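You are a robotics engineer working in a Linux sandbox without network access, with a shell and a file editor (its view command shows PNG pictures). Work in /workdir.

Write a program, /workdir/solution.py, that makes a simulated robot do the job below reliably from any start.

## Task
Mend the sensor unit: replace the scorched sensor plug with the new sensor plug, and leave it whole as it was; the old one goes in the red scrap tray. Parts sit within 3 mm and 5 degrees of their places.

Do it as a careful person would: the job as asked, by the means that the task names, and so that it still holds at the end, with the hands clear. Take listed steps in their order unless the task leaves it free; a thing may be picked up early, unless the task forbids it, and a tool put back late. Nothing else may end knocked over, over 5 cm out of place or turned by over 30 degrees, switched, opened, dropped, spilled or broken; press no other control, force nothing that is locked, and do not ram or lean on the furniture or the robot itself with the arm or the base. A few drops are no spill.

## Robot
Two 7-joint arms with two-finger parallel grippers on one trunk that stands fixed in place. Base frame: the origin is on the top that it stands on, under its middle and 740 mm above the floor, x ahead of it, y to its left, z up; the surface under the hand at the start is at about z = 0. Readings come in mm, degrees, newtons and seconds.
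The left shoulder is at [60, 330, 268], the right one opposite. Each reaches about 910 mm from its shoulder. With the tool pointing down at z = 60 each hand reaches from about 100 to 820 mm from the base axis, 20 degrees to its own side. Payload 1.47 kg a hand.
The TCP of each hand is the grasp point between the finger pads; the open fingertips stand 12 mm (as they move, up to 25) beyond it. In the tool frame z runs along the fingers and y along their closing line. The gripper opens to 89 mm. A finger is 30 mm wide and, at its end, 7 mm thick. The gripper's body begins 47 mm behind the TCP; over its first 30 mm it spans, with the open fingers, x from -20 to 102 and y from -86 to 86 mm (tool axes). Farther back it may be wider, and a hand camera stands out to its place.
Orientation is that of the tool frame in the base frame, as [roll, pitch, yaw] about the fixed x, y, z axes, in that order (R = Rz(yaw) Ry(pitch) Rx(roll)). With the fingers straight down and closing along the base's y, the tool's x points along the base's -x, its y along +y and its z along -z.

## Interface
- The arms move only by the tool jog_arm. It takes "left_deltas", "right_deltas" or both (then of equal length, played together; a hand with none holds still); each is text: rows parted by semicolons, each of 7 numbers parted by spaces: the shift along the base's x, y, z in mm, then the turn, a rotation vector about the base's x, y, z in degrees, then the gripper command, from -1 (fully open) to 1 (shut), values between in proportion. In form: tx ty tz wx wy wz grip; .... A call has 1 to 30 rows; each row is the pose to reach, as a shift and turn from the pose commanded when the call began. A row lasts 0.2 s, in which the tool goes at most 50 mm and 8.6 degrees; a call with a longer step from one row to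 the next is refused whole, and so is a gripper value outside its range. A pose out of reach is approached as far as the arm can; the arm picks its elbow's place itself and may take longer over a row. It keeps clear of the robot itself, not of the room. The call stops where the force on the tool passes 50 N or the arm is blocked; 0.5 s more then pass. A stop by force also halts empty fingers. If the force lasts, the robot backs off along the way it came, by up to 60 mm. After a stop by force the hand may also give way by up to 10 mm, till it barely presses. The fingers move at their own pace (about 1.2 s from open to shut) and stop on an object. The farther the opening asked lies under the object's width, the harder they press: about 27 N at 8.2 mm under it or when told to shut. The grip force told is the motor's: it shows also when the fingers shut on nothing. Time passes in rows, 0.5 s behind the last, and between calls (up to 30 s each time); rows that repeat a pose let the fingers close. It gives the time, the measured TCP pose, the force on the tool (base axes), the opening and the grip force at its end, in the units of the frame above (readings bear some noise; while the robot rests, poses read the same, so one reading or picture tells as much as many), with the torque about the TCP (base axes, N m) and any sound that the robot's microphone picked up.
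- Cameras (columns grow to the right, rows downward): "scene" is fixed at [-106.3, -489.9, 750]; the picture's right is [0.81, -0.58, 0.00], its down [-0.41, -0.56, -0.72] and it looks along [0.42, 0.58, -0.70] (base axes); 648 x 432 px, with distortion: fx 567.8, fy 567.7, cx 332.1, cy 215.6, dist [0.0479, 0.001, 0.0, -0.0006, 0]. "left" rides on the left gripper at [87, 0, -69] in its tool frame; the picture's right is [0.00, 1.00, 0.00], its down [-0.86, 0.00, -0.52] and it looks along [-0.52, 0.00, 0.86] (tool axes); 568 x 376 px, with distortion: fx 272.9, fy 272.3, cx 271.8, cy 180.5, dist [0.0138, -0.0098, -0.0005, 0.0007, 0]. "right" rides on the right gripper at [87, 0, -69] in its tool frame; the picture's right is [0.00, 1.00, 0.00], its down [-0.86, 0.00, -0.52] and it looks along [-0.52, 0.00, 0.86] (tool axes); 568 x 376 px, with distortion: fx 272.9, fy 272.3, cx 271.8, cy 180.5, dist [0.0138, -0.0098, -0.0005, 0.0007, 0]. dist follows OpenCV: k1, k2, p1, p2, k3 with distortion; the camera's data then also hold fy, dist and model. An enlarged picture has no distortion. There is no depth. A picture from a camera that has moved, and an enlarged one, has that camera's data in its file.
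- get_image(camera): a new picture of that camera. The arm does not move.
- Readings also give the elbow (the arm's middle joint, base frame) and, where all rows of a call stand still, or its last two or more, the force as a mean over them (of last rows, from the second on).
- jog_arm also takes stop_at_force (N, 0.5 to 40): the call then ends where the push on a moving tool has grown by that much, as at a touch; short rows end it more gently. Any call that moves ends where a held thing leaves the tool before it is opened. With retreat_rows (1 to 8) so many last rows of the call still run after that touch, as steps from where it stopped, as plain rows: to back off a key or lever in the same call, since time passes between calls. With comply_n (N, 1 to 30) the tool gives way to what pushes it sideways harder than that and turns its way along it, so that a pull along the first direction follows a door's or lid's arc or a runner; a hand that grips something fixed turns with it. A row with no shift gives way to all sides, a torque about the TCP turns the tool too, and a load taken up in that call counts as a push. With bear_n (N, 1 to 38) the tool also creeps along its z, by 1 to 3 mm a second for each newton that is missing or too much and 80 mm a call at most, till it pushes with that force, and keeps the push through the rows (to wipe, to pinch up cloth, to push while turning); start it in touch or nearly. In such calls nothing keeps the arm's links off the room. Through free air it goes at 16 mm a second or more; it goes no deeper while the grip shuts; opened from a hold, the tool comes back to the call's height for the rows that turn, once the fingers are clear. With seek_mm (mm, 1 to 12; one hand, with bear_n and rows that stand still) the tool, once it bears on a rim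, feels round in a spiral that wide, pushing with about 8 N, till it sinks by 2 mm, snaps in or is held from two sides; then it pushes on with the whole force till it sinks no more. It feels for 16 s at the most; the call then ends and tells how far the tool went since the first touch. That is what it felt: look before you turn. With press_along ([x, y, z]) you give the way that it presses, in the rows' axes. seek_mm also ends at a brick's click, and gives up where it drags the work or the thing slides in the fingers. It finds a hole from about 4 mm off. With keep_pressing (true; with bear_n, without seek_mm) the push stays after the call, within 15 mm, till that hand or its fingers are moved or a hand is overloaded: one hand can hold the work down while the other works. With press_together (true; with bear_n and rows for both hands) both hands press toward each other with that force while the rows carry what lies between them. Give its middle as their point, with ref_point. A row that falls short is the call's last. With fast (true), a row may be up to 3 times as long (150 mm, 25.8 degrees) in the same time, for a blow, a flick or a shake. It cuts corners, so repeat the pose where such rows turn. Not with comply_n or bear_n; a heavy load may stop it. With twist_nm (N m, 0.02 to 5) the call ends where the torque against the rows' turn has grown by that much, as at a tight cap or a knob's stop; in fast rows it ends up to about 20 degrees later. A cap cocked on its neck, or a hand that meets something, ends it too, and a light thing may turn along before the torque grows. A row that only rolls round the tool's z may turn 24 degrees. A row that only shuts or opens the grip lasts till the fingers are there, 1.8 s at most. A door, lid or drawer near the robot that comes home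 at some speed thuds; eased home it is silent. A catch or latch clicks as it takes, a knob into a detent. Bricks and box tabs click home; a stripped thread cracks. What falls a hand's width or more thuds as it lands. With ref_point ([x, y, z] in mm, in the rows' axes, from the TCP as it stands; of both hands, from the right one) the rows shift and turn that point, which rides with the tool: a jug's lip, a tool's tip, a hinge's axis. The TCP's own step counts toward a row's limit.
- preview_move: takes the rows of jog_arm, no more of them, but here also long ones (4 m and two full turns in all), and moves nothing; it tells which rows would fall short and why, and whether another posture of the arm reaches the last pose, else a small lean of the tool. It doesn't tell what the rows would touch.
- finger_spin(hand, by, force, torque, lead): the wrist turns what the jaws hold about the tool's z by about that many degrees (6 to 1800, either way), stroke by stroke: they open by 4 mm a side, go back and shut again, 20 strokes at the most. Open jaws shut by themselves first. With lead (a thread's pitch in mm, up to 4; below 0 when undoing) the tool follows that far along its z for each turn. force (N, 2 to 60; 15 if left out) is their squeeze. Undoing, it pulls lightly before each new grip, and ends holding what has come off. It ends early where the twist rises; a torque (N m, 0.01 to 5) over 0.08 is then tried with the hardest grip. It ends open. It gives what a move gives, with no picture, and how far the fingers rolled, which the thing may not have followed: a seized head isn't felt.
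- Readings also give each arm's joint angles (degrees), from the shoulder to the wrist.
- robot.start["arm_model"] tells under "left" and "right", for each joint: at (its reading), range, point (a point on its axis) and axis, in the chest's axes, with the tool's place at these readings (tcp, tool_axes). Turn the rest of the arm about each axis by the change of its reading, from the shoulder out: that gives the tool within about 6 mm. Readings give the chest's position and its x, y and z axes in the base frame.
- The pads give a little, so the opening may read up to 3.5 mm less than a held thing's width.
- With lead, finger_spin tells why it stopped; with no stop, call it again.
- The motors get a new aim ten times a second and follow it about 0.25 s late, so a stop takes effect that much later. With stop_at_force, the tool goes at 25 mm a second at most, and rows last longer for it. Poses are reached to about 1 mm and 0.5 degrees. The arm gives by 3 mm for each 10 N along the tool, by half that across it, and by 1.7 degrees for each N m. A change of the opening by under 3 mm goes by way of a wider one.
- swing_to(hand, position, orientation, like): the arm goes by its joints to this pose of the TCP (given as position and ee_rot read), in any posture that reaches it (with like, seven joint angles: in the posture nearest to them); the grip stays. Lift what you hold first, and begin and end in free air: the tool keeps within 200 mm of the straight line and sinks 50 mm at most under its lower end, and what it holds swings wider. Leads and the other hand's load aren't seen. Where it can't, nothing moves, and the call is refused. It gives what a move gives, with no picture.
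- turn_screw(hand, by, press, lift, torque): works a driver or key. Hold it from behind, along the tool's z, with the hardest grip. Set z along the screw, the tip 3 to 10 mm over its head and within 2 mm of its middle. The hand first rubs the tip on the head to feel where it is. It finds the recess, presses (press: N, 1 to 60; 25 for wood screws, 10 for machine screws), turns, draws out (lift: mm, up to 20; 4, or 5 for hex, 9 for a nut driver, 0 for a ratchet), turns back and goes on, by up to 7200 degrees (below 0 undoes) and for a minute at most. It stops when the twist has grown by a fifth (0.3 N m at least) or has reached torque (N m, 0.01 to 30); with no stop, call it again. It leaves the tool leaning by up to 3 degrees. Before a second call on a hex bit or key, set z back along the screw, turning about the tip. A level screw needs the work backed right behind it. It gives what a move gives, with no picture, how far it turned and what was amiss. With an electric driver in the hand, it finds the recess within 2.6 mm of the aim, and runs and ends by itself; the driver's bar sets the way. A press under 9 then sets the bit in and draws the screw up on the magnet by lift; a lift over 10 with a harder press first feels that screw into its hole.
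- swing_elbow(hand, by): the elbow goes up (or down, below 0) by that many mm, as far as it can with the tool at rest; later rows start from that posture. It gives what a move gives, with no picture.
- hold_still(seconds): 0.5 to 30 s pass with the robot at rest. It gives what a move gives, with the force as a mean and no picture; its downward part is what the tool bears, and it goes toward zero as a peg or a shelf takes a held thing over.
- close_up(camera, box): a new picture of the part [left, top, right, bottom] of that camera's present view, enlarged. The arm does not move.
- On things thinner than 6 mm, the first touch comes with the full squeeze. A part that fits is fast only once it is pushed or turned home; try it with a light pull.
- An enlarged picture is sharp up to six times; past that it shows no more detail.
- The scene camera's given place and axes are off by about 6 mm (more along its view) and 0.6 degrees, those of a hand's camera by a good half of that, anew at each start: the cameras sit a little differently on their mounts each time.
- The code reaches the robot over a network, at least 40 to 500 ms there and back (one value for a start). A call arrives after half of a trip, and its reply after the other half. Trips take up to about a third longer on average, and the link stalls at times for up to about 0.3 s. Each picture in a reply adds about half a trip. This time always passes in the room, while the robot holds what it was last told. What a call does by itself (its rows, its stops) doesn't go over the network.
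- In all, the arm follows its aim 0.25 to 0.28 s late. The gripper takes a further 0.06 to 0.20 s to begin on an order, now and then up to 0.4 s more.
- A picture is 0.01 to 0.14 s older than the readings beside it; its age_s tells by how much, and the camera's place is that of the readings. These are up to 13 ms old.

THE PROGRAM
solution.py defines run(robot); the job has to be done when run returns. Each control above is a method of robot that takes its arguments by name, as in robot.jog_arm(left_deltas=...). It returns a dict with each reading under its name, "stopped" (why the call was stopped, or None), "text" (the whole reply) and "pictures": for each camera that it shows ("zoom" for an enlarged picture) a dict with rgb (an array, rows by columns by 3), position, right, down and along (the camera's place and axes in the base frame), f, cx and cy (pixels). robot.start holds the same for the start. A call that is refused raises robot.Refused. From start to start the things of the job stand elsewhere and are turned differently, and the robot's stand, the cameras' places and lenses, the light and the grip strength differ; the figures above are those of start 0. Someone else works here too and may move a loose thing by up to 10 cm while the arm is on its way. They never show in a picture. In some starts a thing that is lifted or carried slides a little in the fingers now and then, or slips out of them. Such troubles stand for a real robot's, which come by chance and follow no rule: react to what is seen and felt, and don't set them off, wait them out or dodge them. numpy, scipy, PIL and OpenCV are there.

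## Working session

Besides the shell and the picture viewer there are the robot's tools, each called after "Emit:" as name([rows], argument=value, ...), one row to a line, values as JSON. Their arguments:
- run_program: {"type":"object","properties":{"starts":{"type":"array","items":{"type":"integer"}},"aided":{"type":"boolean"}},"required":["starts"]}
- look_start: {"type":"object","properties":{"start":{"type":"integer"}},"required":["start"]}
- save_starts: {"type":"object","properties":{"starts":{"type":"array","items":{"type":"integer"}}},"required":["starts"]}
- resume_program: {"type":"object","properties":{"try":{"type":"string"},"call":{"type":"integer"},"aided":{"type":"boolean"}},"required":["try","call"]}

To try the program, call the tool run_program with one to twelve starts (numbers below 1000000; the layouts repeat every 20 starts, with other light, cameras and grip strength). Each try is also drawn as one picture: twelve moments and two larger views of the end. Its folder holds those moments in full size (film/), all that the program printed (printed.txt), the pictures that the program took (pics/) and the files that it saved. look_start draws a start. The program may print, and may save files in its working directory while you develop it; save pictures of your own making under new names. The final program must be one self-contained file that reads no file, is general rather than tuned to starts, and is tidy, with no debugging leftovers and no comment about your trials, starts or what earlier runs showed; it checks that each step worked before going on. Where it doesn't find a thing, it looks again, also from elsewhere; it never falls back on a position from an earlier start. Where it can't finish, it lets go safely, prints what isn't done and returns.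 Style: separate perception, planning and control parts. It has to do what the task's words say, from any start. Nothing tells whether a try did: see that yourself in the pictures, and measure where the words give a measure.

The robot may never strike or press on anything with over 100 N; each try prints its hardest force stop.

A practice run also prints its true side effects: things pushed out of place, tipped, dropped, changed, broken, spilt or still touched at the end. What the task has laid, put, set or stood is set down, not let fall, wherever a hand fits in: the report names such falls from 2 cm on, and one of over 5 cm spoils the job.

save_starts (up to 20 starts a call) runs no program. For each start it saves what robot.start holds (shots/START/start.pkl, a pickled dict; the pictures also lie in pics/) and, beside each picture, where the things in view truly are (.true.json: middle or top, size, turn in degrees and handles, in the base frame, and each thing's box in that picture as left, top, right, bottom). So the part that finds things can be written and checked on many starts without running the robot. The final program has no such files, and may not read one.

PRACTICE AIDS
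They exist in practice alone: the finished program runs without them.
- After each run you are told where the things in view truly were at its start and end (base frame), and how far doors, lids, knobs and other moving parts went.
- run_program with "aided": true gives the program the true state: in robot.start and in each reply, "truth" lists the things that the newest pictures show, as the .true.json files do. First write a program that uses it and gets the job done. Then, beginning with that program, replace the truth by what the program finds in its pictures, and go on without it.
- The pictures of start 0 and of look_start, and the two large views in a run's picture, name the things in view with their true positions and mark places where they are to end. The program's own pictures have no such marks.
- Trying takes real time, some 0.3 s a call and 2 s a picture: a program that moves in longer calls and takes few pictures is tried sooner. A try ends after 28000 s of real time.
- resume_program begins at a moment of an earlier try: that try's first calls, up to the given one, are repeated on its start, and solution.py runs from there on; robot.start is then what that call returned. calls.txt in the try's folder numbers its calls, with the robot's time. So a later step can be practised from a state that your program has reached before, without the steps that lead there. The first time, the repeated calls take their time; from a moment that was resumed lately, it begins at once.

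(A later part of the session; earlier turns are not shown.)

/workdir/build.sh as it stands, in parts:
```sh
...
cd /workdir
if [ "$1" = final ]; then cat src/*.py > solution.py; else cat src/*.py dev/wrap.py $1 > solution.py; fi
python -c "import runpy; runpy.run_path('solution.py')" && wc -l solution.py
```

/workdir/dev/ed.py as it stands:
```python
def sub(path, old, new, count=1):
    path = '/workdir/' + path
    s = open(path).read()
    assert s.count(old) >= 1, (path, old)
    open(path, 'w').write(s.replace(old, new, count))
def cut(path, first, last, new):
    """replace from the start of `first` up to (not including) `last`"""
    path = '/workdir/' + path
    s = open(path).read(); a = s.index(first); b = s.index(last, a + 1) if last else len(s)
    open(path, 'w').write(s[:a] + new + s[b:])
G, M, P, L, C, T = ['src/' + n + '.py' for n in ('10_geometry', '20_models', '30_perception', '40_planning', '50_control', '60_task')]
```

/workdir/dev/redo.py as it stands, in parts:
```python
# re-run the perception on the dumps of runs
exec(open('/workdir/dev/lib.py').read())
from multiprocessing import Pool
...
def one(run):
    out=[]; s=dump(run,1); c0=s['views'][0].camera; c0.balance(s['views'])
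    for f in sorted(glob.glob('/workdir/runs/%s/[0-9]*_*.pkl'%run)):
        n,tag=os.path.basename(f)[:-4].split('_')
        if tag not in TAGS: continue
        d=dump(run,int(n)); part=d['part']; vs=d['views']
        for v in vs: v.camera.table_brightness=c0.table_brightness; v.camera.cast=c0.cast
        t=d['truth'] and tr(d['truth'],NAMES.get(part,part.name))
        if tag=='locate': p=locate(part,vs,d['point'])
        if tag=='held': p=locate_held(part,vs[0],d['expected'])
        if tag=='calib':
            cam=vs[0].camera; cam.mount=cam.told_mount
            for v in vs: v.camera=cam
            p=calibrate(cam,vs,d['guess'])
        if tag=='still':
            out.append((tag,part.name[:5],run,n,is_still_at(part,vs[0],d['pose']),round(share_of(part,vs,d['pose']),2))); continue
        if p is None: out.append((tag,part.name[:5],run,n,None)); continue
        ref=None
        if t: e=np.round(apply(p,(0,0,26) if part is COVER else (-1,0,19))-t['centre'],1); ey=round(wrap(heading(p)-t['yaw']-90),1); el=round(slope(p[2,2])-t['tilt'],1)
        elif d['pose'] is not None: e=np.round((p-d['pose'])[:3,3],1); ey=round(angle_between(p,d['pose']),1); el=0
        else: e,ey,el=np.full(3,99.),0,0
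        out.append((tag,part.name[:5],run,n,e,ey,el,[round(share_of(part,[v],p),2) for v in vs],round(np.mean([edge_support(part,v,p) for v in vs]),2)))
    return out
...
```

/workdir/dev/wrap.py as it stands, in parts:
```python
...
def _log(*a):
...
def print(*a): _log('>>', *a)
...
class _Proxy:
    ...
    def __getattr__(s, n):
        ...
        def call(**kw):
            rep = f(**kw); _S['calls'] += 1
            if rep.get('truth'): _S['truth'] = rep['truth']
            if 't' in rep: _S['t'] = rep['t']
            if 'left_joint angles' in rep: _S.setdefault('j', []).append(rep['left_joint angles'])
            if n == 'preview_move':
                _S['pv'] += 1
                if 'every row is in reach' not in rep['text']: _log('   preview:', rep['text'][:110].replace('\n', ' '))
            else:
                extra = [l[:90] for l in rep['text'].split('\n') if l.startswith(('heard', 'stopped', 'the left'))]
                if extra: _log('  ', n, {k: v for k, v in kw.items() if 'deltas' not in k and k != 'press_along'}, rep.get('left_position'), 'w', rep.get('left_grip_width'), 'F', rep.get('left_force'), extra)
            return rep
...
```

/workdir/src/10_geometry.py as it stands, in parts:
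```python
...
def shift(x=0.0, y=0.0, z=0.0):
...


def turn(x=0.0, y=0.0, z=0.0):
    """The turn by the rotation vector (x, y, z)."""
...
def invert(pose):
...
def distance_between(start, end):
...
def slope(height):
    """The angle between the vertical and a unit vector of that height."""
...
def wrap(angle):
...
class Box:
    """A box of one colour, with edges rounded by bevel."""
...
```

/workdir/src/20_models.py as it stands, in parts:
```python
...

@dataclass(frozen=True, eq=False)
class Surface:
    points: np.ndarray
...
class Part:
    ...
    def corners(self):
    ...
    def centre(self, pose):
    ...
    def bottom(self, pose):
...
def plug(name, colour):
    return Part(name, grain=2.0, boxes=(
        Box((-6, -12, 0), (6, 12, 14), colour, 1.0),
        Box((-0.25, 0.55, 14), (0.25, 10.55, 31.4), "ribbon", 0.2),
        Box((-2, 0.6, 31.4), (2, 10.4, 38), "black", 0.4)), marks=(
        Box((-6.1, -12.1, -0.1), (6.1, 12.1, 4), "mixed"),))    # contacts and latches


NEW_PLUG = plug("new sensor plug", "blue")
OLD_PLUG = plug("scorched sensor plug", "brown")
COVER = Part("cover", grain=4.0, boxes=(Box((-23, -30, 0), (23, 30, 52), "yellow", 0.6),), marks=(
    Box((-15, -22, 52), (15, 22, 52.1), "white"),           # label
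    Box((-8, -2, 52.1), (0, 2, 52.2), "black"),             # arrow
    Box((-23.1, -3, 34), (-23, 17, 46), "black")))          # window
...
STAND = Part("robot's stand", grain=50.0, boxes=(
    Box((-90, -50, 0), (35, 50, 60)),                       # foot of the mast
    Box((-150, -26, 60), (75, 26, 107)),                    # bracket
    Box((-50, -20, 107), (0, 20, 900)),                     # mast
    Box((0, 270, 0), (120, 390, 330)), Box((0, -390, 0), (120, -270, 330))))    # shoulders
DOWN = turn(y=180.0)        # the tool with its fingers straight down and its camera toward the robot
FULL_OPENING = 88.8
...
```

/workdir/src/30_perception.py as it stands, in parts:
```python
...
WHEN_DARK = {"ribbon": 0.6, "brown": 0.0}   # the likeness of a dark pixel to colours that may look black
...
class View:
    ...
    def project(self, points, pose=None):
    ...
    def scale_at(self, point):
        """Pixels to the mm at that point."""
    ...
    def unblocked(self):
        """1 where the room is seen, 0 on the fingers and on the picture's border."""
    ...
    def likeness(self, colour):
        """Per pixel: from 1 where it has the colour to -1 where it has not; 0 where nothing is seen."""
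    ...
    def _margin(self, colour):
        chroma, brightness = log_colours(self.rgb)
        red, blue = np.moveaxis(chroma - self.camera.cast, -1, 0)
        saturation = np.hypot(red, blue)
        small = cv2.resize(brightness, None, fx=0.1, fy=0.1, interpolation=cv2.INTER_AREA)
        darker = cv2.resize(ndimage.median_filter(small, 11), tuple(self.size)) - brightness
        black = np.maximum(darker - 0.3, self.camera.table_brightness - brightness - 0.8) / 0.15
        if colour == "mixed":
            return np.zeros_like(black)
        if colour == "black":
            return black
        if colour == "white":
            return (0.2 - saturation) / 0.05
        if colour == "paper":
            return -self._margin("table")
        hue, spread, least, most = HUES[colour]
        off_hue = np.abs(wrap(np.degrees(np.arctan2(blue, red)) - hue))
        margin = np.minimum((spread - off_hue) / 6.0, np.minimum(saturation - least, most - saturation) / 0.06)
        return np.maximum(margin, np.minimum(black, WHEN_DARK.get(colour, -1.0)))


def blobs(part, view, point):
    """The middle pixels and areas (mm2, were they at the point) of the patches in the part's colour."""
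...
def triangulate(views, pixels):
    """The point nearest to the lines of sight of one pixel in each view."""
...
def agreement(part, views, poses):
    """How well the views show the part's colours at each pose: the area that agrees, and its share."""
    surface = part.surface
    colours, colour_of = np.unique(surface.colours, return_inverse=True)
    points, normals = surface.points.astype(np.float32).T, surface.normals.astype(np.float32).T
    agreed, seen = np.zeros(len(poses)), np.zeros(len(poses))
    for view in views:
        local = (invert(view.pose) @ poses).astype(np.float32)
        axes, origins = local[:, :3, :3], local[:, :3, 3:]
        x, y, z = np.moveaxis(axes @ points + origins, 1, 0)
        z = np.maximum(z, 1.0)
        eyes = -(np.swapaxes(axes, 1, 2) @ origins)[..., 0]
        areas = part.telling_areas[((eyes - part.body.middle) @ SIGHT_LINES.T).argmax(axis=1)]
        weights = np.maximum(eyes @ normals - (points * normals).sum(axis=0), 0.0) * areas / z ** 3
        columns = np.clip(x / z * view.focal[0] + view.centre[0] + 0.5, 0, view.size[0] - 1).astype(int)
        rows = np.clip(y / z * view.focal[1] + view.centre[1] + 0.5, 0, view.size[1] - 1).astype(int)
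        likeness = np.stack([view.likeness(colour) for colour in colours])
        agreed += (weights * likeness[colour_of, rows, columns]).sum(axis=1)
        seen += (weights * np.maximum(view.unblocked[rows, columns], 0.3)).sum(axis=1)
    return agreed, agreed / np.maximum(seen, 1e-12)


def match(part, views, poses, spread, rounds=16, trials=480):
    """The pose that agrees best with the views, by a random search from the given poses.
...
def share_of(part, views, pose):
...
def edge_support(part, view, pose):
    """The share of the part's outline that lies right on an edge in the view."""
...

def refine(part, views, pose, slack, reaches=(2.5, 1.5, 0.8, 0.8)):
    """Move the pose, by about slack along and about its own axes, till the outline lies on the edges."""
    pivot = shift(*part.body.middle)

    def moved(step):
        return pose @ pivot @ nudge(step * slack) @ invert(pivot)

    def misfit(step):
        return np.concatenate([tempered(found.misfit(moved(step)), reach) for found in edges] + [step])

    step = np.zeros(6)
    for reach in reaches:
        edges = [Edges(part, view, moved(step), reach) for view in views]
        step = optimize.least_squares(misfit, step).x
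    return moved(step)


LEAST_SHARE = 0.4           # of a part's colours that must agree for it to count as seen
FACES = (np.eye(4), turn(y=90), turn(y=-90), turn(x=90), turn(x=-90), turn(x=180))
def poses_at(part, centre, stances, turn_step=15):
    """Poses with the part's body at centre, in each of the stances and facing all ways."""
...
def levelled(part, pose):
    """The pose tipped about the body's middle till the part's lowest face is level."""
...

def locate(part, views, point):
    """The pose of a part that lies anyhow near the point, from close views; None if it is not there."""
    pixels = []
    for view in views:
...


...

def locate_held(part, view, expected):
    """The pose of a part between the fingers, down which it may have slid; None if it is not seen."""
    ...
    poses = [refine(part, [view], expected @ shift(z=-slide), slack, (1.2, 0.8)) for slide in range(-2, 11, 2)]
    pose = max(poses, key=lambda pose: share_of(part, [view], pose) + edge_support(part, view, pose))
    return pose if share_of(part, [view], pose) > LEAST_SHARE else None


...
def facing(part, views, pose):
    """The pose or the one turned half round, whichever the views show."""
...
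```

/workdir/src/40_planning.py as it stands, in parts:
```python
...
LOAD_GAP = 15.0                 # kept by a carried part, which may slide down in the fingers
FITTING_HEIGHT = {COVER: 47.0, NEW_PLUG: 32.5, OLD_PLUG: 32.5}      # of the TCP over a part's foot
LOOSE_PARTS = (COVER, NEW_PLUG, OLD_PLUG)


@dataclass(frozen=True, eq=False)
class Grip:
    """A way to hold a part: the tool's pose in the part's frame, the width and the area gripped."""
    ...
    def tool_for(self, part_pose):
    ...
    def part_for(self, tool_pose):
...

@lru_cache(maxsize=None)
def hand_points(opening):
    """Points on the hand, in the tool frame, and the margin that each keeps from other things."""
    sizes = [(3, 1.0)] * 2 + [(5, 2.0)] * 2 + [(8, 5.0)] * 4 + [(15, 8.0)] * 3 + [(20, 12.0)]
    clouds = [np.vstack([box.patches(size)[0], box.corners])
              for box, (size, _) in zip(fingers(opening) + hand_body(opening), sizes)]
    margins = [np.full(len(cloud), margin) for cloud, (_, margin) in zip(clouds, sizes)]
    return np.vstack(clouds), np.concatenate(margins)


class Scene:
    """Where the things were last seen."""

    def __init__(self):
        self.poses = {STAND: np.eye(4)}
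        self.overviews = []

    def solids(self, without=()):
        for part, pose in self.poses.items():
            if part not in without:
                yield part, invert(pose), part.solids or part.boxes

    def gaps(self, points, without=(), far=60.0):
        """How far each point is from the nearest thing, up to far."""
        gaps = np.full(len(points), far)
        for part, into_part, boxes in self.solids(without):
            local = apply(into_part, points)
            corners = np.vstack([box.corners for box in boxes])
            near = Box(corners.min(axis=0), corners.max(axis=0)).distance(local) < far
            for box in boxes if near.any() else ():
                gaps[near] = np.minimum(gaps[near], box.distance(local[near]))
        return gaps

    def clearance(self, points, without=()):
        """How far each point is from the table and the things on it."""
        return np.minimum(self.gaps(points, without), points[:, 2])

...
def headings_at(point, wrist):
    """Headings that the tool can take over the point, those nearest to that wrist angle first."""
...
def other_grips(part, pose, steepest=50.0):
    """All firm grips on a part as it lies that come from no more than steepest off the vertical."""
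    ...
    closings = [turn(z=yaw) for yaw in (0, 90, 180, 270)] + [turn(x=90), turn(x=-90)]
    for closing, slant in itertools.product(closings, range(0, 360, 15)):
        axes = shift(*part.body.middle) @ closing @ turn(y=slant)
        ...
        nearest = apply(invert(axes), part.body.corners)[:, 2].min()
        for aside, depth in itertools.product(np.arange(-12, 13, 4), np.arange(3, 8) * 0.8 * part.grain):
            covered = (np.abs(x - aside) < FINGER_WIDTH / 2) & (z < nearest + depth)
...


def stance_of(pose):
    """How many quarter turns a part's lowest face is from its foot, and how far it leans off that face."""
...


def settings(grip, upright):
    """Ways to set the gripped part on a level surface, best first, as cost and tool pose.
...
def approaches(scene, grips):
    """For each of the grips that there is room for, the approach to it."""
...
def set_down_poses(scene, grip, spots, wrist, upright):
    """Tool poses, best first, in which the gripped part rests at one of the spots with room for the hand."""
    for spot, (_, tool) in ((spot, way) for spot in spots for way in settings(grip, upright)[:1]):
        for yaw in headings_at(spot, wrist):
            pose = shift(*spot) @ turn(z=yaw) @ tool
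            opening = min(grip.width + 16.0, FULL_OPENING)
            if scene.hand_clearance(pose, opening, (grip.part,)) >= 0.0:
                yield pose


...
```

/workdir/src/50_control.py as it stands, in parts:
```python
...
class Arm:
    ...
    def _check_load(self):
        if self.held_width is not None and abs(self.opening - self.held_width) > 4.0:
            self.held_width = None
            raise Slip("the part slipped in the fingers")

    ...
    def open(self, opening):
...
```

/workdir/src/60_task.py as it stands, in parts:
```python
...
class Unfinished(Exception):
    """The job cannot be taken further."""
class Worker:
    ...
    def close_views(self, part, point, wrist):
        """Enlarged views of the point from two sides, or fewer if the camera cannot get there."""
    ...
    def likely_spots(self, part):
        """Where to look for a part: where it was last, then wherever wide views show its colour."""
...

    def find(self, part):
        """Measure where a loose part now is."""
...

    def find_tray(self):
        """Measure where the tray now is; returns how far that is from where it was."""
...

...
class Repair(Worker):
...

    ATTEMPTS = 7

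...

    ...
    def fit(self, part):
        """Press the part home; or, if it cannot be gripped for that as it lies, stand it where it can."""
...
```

```bash
cd /workdir && python - <<'EOF'
exec(open('/workdir/dev/ed.py').read())
sub(M, 'Box((-6.1, -12.1, -0.1), (6.1, 12.1, 4), "mixed")', 'Box((-6.1, -12.1, 0.2), (6.1, 12.1, 4), "mixed")')
# glare is neutral, and neutral pixels weigh little
sub(P, '''        likeness = np.stack([view.likeness(colour) for colour in colours])
        agreed += (weights * likeness[colour_of, rows, columns]).sum(axis=1)
        seen += (weights * np.maximum(view.unblocked[rows, columns], 0.3)).sum(axis=1)
''', '''        likeness = np.stack([view.likeness(colour) for colour in colours])[colour_of, rows, columns]
        agreed += (weights * likeness).sum(axis=1)
        seen += (weights * np.maximum(np.abs(likeness), 0.5)).sum(axis=1)
''')
sub(P, '''        return np.maximum(margin, np.minimum(black, WHEN_DARK.get(colour, -1.0)))
''', '''        margin = np.maximum(margin, np.minimum(black, WHEN_DARK.get(colour, -1.0)))
        glare = np.minimum(-darker - 0.15, 0.3 - saturation) / 0.05
        return np.maximum(margin, np.minimum(glare, 0.0))
''')
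cut(P, 'def locate(part, views, point):', 'def locate_held', '''def pinpoint(part, views, point):
    """About where close views of the point show the part's body; None if one of them does not."""
    pixels = []
    for view in views:
        found = blobs(part, view, point)
        if not found:
            return None
        aside = [np.linalg.norm(pixel - view.project(point)) / view.scale_at(point) for pixel, _ in found]
        pixels.append(max(zip(found, aside), key=lambda f: math.sqrt(f[0][1]) - 0.3 * f[1])[0][0])
    return np.clip(triangulate(views, pixels), (-math.inf, -math.inf, 5.0), (math.inf, math.inf, 90.0))


def locate(part, views, point):
    """The pose of a part that lies anyhow with its body at about the point; None if it does not fit."""
    free, _ = match(part, views, poses_at(part, point, FACES), np.array([part.grain] * 3 + [10] * 3))
    free = refine(part, views, free, np.array([3, 3, 3, 8, 8, 8]))
    level, _ = match(part, views, [levelled(part, free)], np.array([part.grain] * 3 + [0, 0, 5]), trials=160)
    level = refine(part, views, level, np.array([3, 3, 3, *8 * np.abs(level[2, :3])]))
    pose = facing(part, views, level if merit(part, views, level) > merit(part, views, free) - 0.08 else free)
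    return pose if min(share_of(part, [view], pose) for view in views) > LEAST_SHARE else None


def is_still_at(part, view, pose):
    """Whether the view shows the part where it was measured."""
    found = refine(part, [view], pose, np.array([1.0, 1.0, 1.0, 1.0, 1.0, 1.0]), (1.5, 0.8))
    return distance_between(found, pose) < 2.0 and merit(part, [view], found) > 0.6


''')
sub(P, '''    pose = max(poses, key=lambda pose: share_of(part, [view], pose) + edge_support(part, view, pose))
''', '''    pose = facing(part, [view], max(poses, key=lambda pose: merit(part, [view], pose)))
''')
sub(P, '''def refine(''', '''def merit(part, views, pose):
    """How well a pose fits the views, by colours and by edges; 2 at best."""
    return share_of(part, views, pose) + float(np.mean([edge_support(part, view, pose) for view in views]))


def refine(''')
cut(T, '''    def find(self, part):''', '''    def find_tray''', '''    def look_at(self, part, spot, wrist):
        """The part's pose from close views of the spot, which follow it if it lies aside; or None."""
        for _ in range(3):
            views = self.close_views(part, spot, wrist)
            seen = pinpoint(part, views, spot) if len(views) == 2 else None
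            if seen is None:
                return None
            if np.linalg.norm((seen - spot)[:2]) < 20.0:
                return locate(part, views, seen)
            spot = seen
        return None

    def find(self, part):
        """Measure where a loose part now is."""
        tried = []
        for spot in self.likely_spots(part):
            earlier = sum(np.linalg.norm(spot - other) < 30.0 for other in tried)
            if earlier >= 4:
                continue
            tried.append(spot)
            pose = self.look_at(part, spot, wrist=(self.arm.wrist, -30.0, 60.0, -120.0)[earlier])
            if pose is not None and part.bottom(pose) > -3.0:
                self.scene.poses[part] = pose
                return pose
        raise Unfinished(f"the {part.name} is nowhere to be seen")

''')
# finer planning of set-downs
cut(L, 'def stance_of(', '@dataclass(frozen=True, eq=False)\nclass Approach', '''@lru_cache(maxsize=None)
def hand_depths(opening):
    """How far the hand, with its margins, reaches below the TCP in each of the TILTED poses."""
    points, margins = hand_points(opening)
    return (margins - TILTED[:, 2, :3] @ points.T).max(axis=1)


def setting(grip, upright):
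    """The cost and the tool pose of the best way to set the gripped part down at the origin.

    The part may lean a little, since it then rocks onto its lowest face. With upright, the fewer
    quarter turns that face is from its foot, the better.
    """
    poses = grip.part_for(TILTED)
    ups = poses[:, 2, :3]
    depths = -(ups @ grip.part.corners.T).min(axis=1) - poses[:, 2, 3]
    leans = np.degrees(np.arccos(np.minimum(np.abs(ups).max(axis=1), 1.0)))
    quarters = np.where(np.abs(ups).argmax(axis=1) < 2, 1, 1 - np.sign(ups[:, 2]))
    costs = 300.0 * quarters * upright + 0.4 * np.abs(TILTS) + leans + 0.04 * leans ** 2
    costs[(leans > MOST_LEAN) | (depths < hand_depths(round(grip.width)) + 1.0)] = math.inf
    best = costs.argmin()
    return costs[best], shift(*-grip.part.centre(poses[best])[:2], depths[best]) @ TILTED[best]


def grips_to_move(part, pose, upright):
    """Grips with which to carry a part off and set it down, best first."""
    def cost(grip):
        weak = max(0.0, 1.0 - grip.area / (32 * part.grain ** 2))
        off_centre = abs(grip.part.centre(invert(grip.tool))[0])
        return setting(grip, upright)[0] + 0.5 * slope(-grip.tool_for(pose)[2, 2]) + 100.0 * weak + 0.3 * off_centre

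    costs = {grip: cost(grip) for grip in other_grips(part, pose)}
    return sorted((grip for grip in costs if costs[grip] < math.inf), key=costs.get)


''')
sub(L, '''LOOSE_PARTS = (COVER, NEW_PLUG, OLD_PLUG)
''', '''LOOSE_PARTS = (COVER, NEW_PLUG, OLD_PLUG)
MOST_LEAN = 26.0                # from which a part that is let go rocks back rather than topples
TILTS = np.arange(-62.5, 63.0, 2.5)
TILTED = np.array([turn(y=tilt) @ DOWN for tilt in TILTS])
''')
sub(L, 'itertools.product(closings, range(0, 360, 15))', 'itertools.product(closings, range(0, 360, 5))')
sub(L, 'np.arange(-12, 13, 4), np.arange(3, 8) * 0.8 * part.grain', 'np.arange(-6, 7) * part.grain, np.arange(5, 12) * 0.5 * part.grain')
sub(L, '''    for spot, (_, tool) in ((spot, way) for spot in spots for way in settings(grip, upright)[:1]):
        for yaw in headings_at(spot, wrist):
            pose = shift(*spot) @ turn(z=yaw) @ tool
            opening = min(grip.width + 16.0, FULL_OPENING)
''', '''    tool, opening = setting(grip, upright)[1], min(grip.width + 16.0, FULL_OPENING)
    for spot in spots:
        for yaw in headings_at(spot, wrist):
            pose = shift(*spot) @ turn(z=yaw) @ tool
''')
sub(L, 'NEW_PLUG: 32.5, OLD_PLUG: 32.5', 'NEW_PLUG: 31.7, OLD_PLUG: 31.7')
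sub(C, '''        if self.held_width is not None and abs(self.opening - self.held_width) > 4.0:
''', '''        if self.held_width is not None and (abs(self.opening - self.held_width) > 4.0
                                            or "left the tool" in (self.stopped or "")):
''')
sub(T, 'ATTEMPTS = 7', 'ATTEMPTS = 12')
sub('dev/wrap.py', '''_S.setdefault('j', []).append(rep['left_joint angles'])''', '''_S.setdefault('j', []).append(rep['left_joint angles']); (n == 'jog_arm' and abs(rep['left_joint angles'][2]) > 70) and _log('   contorted', rep['left_position'], rep['left_ee_rot'], rep['left_joint angles'], rep['left_elbow'])''')
sub('dev/redo.py', "if tag=='locate': p=locate(part,vs,d['point'])", "if tag=='locate': q=pinpoint(part,vs,d['point']); p=None if q is None else locate(part,vs,q)")
sub('dev/redo.py', "round(share_of(part,vs,d['pose']),2))); continue", "round(merit(part,vs,refine(part,vs,d['pose'],np.ones(6),(1.5,.8))),2))); continue")
sub('dev/redo.py', 'Pool(4)', 'Pool(2)')
EOF
cat > dev/t13.py <<'EOF'
exec(open('/workdir/dev/lib.py').read())
sc=Scene()
for part,name,st in ((NEW_PLUG,'90',turn(y=90)),(NEW_PLUG,'100',turn(y=-100)),(NEW_PLUG,'103',turn(y=-103)),(NEW_PLUG,'end',turn(x=90)),(COVER,'y',turn(y=90)),(COVER,'x',turn(x=90)),(COVER,'inv',turn(x=180))):
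    pose=shift(300,200)@st; pose=shift(z=-part.bottom(pose))@pose; sc.poses={STAND:np.eye(4),part:pose}
    t0=time.time(); gs=grips_to_move(part,pose,True); t1=time.time(); a=next(approaches(sc,gs)); c,tool=setting(a.grip,True)
    print(part.name[:5],name,len(gs),'%.1f %.1fs'%(t1-t0,time.time()-t1),'idx',gs.index(a.grip),'pick tilt %.0f'%slope(-a.goal[2,2]),'w %.0f area %.0f'%(a.grip.width,a.grip.area),'place tilt %.0f'%slope(-tool[2,2]),'lean %.0f'%slope(a.grip.part_for(tool)[2,2]),'cost %.0f'%c, tool[:3,3])
EOF
python dev/t13.py; OMP_NUM_THREADS=1 python dev/redo.py locate,held,still '015_*' 013_start10 013_start27
```

```text
new s 90 3252 2.2 0.1s idx 136 pick tilt 10 w 24 area 67 place tilt 60 lean 20 cost 60 [17.08  0.   27.73]
new s 100 3154 1.8 0.1s idx 124 pick tilt 15 w 24 area 52 place tilt 63 lean 23 cost 68 [19.2   0.   27.78]
new s 103 3206 1.7 0.1s idx 114 pick tilt 18 w 24 area 55 place tilt 63 lean 23 cost 68 [18.31  0.   27.31]
new s end 2518 1.4 0.0s idx 0 pick tilt 15 w 12 area 103 place tilt 63 lean 13 cost 44 [21.76  0.   27.53]
cover y 4554 2.2 0.0s idx 0 pick tilt 25 w 60 area 445 place tilt 63 lean 2 cost 28 [25.42  0.   44.72]
cover x 4563 1.9 0.0s idx 0 pick tilt 20 w 46 area 432 place tilt 63 lean 8 cost 35 [32.37  0.05 51.05]
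cover inv 4552 2.1 0.0s idx 0 pick tilt 15 w 60 area 506 place tilt 63 lean 103 cost 344 [24.74  0.   45.47]
('held', 'cover') 11 median [ 0.1  0.2 -0.1 -0.1  0.3] p90 [0.6 0.6 0.5 0.5 0.8] share min/med 0.9 0.91 supp 0.77
('held', 'new s') 9 median [ 0.   0.   0.  -0.3  0.2] p90 [0.6  0.36 0.54 1.   0.58] share min/med 0.77 0.87 supp 0.64
('locate', 'cover') 36 median [ 0.   -0.2   0.1  -0.15  0.  ] p90 [0.45 0.5  0.3  0.7  0.  ] share min/med 0.65 0.96 supp 0.65
('locate', 'new s') 31 median [ 0.   0.1  0.2 -0.2  0. ] p90 [0.6 0.4 0.7 1.  1.3] share min/med 0.62 0.89 supp 0.72
('locate', 'scorc') 24 median [0.15 0.05 0.05 0.1  0.  ] p90 [0.54 0.57 0.64 1.51 0.  ] share min/med 0.57 0.915 supp 0.24
     015_start1 07 [ -2.5 -11.9  10.7] -93.0 -28.3 [0.6, 0.57] 0.24
     015_start1 13 [ 0.2  0.5 -1.3] 0.0 -6.4 [0.85, 0.86] 0.52
('still', 'cover') 27 min share of True 1.56
     015_start7 17 False -0.83
     013_start10 15 False -0.74
('still', 'new s') 16 min share of True 1.24
('still', 'scorc') 11 min share of True 1.6
```

```bash
cd /workdir && cat build.sh && wc -l src/* && cat src/10_geometry* src/20_models*
```

```text
#!/bin/sh
cd /workdir
if [ "$1" = final ]; then cat src/*.py > solution.py; else cat src/*.py dev/wrap.py $1 > solution.py; fi
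python -c "import runpy; runpy.run_path('solution.py')" && wc -l solution.py
  150 src/10_geometry.py
  144 src/20_models.py
  421 src/30_perception.py
  298 src/40_planning.py
  158 src/50_control.py
  388 src/60_task.py
 1559 total
"""Replace the scorched plug of the sensor unit and close the unit again.

Lengths are in mm, angles in degrees, forces in N. Poses are 4 x 4 matrices in the base frame.
A part's frame has its origin in the middle of its foot, z up, and -x out of its front (the side
with the cover's window and the plug's key).

The left hand does the work. Each step is a loop of: find the part in pictures, stop if it is where
it belongs, otherwise pick it up as it lies and bring it nearer to that. A part that was moved or
has slipped out of the fingers is therefore simply found and fetched again.
"""
import itertools
import math
from dataclasses import dataclass, replace
from functools import cached_property, lru_cache

import cv2
import numpy as np
from scipy import ndimage, optimize
from scipy.spatial.transform import Rotation


# ======================================================================================
# Geometry
# ======================================================================================

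def shift(x=0.0, y=0.0, z=0.0):
    pose = np.eye(4)
    pose[:3, 3] = x, y, z
    return pose


def turn(x=0.0, y=0.0, z=0.0):
    """The turn by the rotation vector (x, y, z)."""
    pose = np.eye(4)
    pose[:3, :3] = cv2.Rodrigues(np.radians([x, y, z]))[0]
    return pose


def nudge(step):
    """The small motion (x, y, z, turn about x, y, z)."""
    return shift(*step[:3]) @ turn(*step[3:])


def placed(pose, position):
    """A pose with the same axes at another position."""
    moved = pose.copy()
    moved[:3, 3] = position
    return moved


def apply(pose, points):
    return np.asarray(points, float) @ pose[:3, :3].T + pose[:3, 3]


def invert(pose):
    return np.linalg.inv(pose)


def rotation_between(start, end):
    """The rotation vector, in base axes, that turns one pose's axes into the other's."""
    return Rotation.from_matrix(end[:3, :3] @ start[:3, :3].T).as_rotvec(degrees=True)


def angle_between(start, end):
    return float(np.linalg.norm(rotation_between(start, end)))


def distance_between(start, end):
    return float(np.linalg.norm(end[:3, 3] - start[:3, 3]))


def between(start, end, share):
    """The pose that share of the way from start to end."""
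    axes = turn(*rotation_between(start, end) * share) @ start
    return placed(axes, start[:3, 3] + (end[:3, 3] - start[:3, 3]) * share)


def subdivide(poses, length, angle):
    """The path through the poses, without its first, in steps no longer than length and angle."""
    steps = []
    for start, end in zip(poses, poses[1:]):
        count = math.ceil(max(distance_between(start, end) / length, angle_between(start, end) / angle) - 1e-6)
        steps += [between(start, end, (step + 1) / count) for step in range(count)]
    return steps or [poses[-1]]


def heading(pose):
    """The turn about the vertical of a part or a tool, read from its y axis."""
    return math.degrees(math.atan2(-pose[0, 1], pose[1, 1]))


def slope(height):
    """The angle between the vertical and a unit vector of that height."""
    return math.degrees(math.acos(min(max(height, -1.0), 1.0)))


def wrap(angle):
    return (angle + 180.0) % 360.0 - 180.0


def directions(count):
    """Unit vectors spread evenly over all directions."""
    heights = np.linspace(-1.0, 1.0, count)
    angles = np.arange(count) * math.pi * (3.0 - math.sqrt(5.0))
    return np.column_stack([np.sqrt(1.0 - heights ** 2) * wave(angles) for wave in (np.cos, np.sin)] + [heights])


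@dataclass(frozen=True)
class Box:
    """A box of one colour, with edges rounded by bevel."""
    low: tuple
    high: tuple
    colour: str = ""
    bevel: float = 0.0

    @cached_property
    def corners(self):
        return np.array(list(itertools.product(*zip(self.low, self.high))), float)

    @cached_property
    def middle(self):
        return self.corners.mean(axis=0)

    def distance(self, points):
        """How far each point lies outside the box."""
        outside = np.maximum(np.subtract(self.low, points), np.subtract(points, self.high))
        return np.linalg.norm(np.maximum(outside, 0.0), axis=-1)

    def hides(self, eye, points):
        """Whether the box stands between the eye and each point."""
        rays = points - eye
        rays = np.where(np.abs(rays) < 1e-9, 1e-9, rays)
        near, far = (self.low - eye) / rays, (self.high - eye) / rays
        enter, leave = np.minimum(near, far).max(axis=1), np.maximum(near, far).min(axis=1)
        return (enter < leave) & (enter < 1.0) & (leave > 0.0)

    def patches(self, size):
        """The faces cut into patches of about that size: their middles, normals and areas."""
        extent = np.subtract(self.high, self.low)
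        counts = np.maximum(np.round(extent / size), 1).astype(int)
        ticks = [low + (np.arange(count) + 0.5) * length / count
                 for low, length, count in zip(self.low, extent, counts)]
        rows = []
        for axis, side in itertools.product(range(3), (-1, 1)):
            face = list(ticks)
            face[axis] = [self.high[axis] if side > 0 else self.low[axis]]
            area = np.prod(np.delete(extent / counts, axis))
            rows += [(*point, *np.eye(3)[axis] * side, area) for point in itertools.product(*face)]
        rows = np.array(rows)
        return rows[:, :3], rows[:, 3:6], rows[:, 6]


# ======================================================================================
# Models of the things and of the hand
# ======================================================================================

SIGHT_LINES = directions(800).astype(np.float32)


@dataclass(frozen=True, eq=False)
class Surface:
    points: np.ndarray
    normals: np.ndarray
    areas: np.ndarray
    colours: np.ndarray


@dataclass(frozen=True, eq=False)
class Part:
    """A thing made of boxes, the first of which is its body."""
    name: str
    boxes: tuple
    grain: float            # the size of the patches that stand for its surface
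    marks: tuple = ()       # flat patches of colour on it or around it
    solids: tuple = ()      # what the hand must keep clear of, where that differs from the boxes

    @property
    def body(self):
        return self.boxes[0]

    @cached_property
    def corners(self):
        return np.vstack([box.corners for box in self.boxes])

    @cached_property
    def size(self):
        return float(np.linalg.norm(np.ptp(self.corners, axis=0)))

    @cached_property
    def surface(self):
        pieces = self.boxes + self.marks
        found = []
        for box in pieces:
            points, normals, areas = box.patches(self.grain)
            bare = areas > 0.1 * self.grain ** 2
            for other in pieces:
                bare &= other.distance(points + 0.05 * normals) > 0.0
            found.append((points[bare], normals[bare], areas[bare], np.full(bare.sum(), box.colour)))
        return Surface(*map(np.concatenate, zip(*found)))

    @cached_property
    def telling_areas(self):
        """For each of the SIGHT_LINES, the area of each patch that shows a plain colour from there."""
        points, plain = self.surface.points, self.surface.areas * (self.surface.colours != "mixed")
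        areas = np.tile(plain.astype(np.float32), (len(SIGHT_LINES), 1))
        for box in self.boxes:
            apart = box.distance(points) > 0.3
            for row, line in zip(areas, SIGHT_LINES):
                row[apart & box.hides(self.body.middle + 150.0 * line, points)] = 0.0
        return areas

    def centre(self, pose):
        return apply(pose, self.body.middle)

    def bottom(self, pose):
        return float(apply(pose, self.corners)[:, 2].min())


def plug(name, colour):
    return Part(name, grain=2.0, boxes=(
        Box((-6, -12, 0), (6, 12, 14), colour, 1.0),
        Box((-0.25, 0.55, 14), (0.25, 10.55, 31.4), "ribbon", 0.2),
        Box((-2, 0.6, 31.4), (2, 10.4, 38), "black", 0.4)), marks=(
        Box((-6.1, -12.1, 0.2), (6.1, 12.1, 4), "mixed"),))    # contacts and latches


NEW_PLUG = plug("new sensor plug", "blue")
OLD_PLUG = plug("scorched sensor plug", "brown")

COVER = Part("cover", grain=4.0, boxes=(Box((-23, -30, 0), (23, 30, 52), "yellow", 0.6),), marks=(
    Box((-15, -22, 52), (15, 22, 52.1), "white"),           # label
    Box((-8, -2, 52.1), (0, 2, 52.2), "black"),             # arrow
    Box((-23.1, -3, 34), (-23, 17, 46), "black")))          # window

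TRAY = Part("scrap tray", grain=8.0, boxes=(Box((-50, -60, 0), (50, 60, 30), "red"),), solids=(
    Box((-50, -60, 0), (50, 60, 3)),
    Box((-50, -60, 0), (-46, 60, 30)), Box((46, -60, 0), (50, 60, 30)),
    Box((-50, -60, 0), (50, -56, 30)), Box((-50, 56, 0), (50, 60, 30))))
TRAY_FLOOR = 3.0
TRAY_ROOM = Box((-46, -56, 0), (46, 56, 26))

UNIT = Part("sensor unit", grain=8.0, boxes=(
    Box((-45, -70, 0), (45, 70, 14)),                       # plate
    Box((-11, -92, 0), (11, 92, 5)),                        # ears
    Box((-20, -50, 14), (20, 50, 27)),                      # clamps
    Box((-23, -30, 14), (23, 30, 32)),                      # housing
    Box((-20, -27, 32), (20, 27, 39.3)),                    # board
    Box((-8, -14, 39.3), (8, 14, 44.5))))                   # socket
COVER_SEAT_HEIGHT = 32.0
PLUG_SEAT_HEIGHT = 40.0

# The leaflet is known by the lower part of its sheet and the table seen around that.
LEAFLET = Part("leaflet", grain=10.0, boxes=(Box((0, -210, 0), (0.1, 210, 60), "paper"),), marks=(
    Box((0, -240, -30), (0.1, 240, 0), "table"),
    Box((0, -240, 0), (0.1, -210, 120), "table"),
    Box((0, 210, 0), (0.1, 240, 120), "table")),
    solids=(Box((-3, -215, 0), (200, 215, 300)),))
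LEAFLET_LEAN = 27.0

STAND = Part("robot's stand", grain=50.0, boxes=(
    Box((-90, -50, 0), (35, 50, 60)),                       # foot of the mast
    Box((-150, -26, 60), (75, 26, 107)),                    # bracket
    Box((-50, -20, 107), (0, 20, 900)),                     # mast
    Box((0, 270, 0), (120, 390, 330)), Box((0, -390, 0), (120, -270, 330))))    # shoulders

DOWN = turn(y=180.0)        # the tool with its fingers straight down and its camera toward the robot
FULL_OPENING = 88.8
FINGER_WIDTH = 30.0
ROUNDED_TIP = 2.0           # the end of a finger that gives no hold


def fingertip(opening):
    """How far the fingertips stand beyond the TCP."""
    return float(np.interp(opening, (0, 13, 27, 45, 67, 89), (24.6, 25.3, 25.2, 23.7, 19.6, 12.4)))


def fingers(opening):
    """Both fingers in the tool frame, each as pad, backing, knuckle and link."""
    tip, boxes = fingertip(opening), []
    for half_width, inner, outer, back, front in ((15, 0, 7, 55, 0), (13, 0, 13, 55, 12),
                                                  (15, 6, 24, 62, 44), (15, 10, 40, 80, 58)):
        for side in (-1, 1):
            low, high = sorted((side * (opening / 2 + inner), side * (opening / 2 + outer)))
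            boxes.append(Box((-half_width, low, tip - back), (half_width, high, tip - front)))
    return boxes


def hand_body(opening):
    """The hand behind the fingers, in the tool frame."""
    span = 52.0 + 0.4 * opening
    return [Box((-15, -span, -85), (15, span, -42)),        # linkages
            Box((-20, -50, -77), (20, 50, -47)),            # palm
            Box((20, -20, -115), (104, 20, -47)),           # camera
            Box((-55, -55, -290), (48, 55, -77))]           # motor and wrist
```

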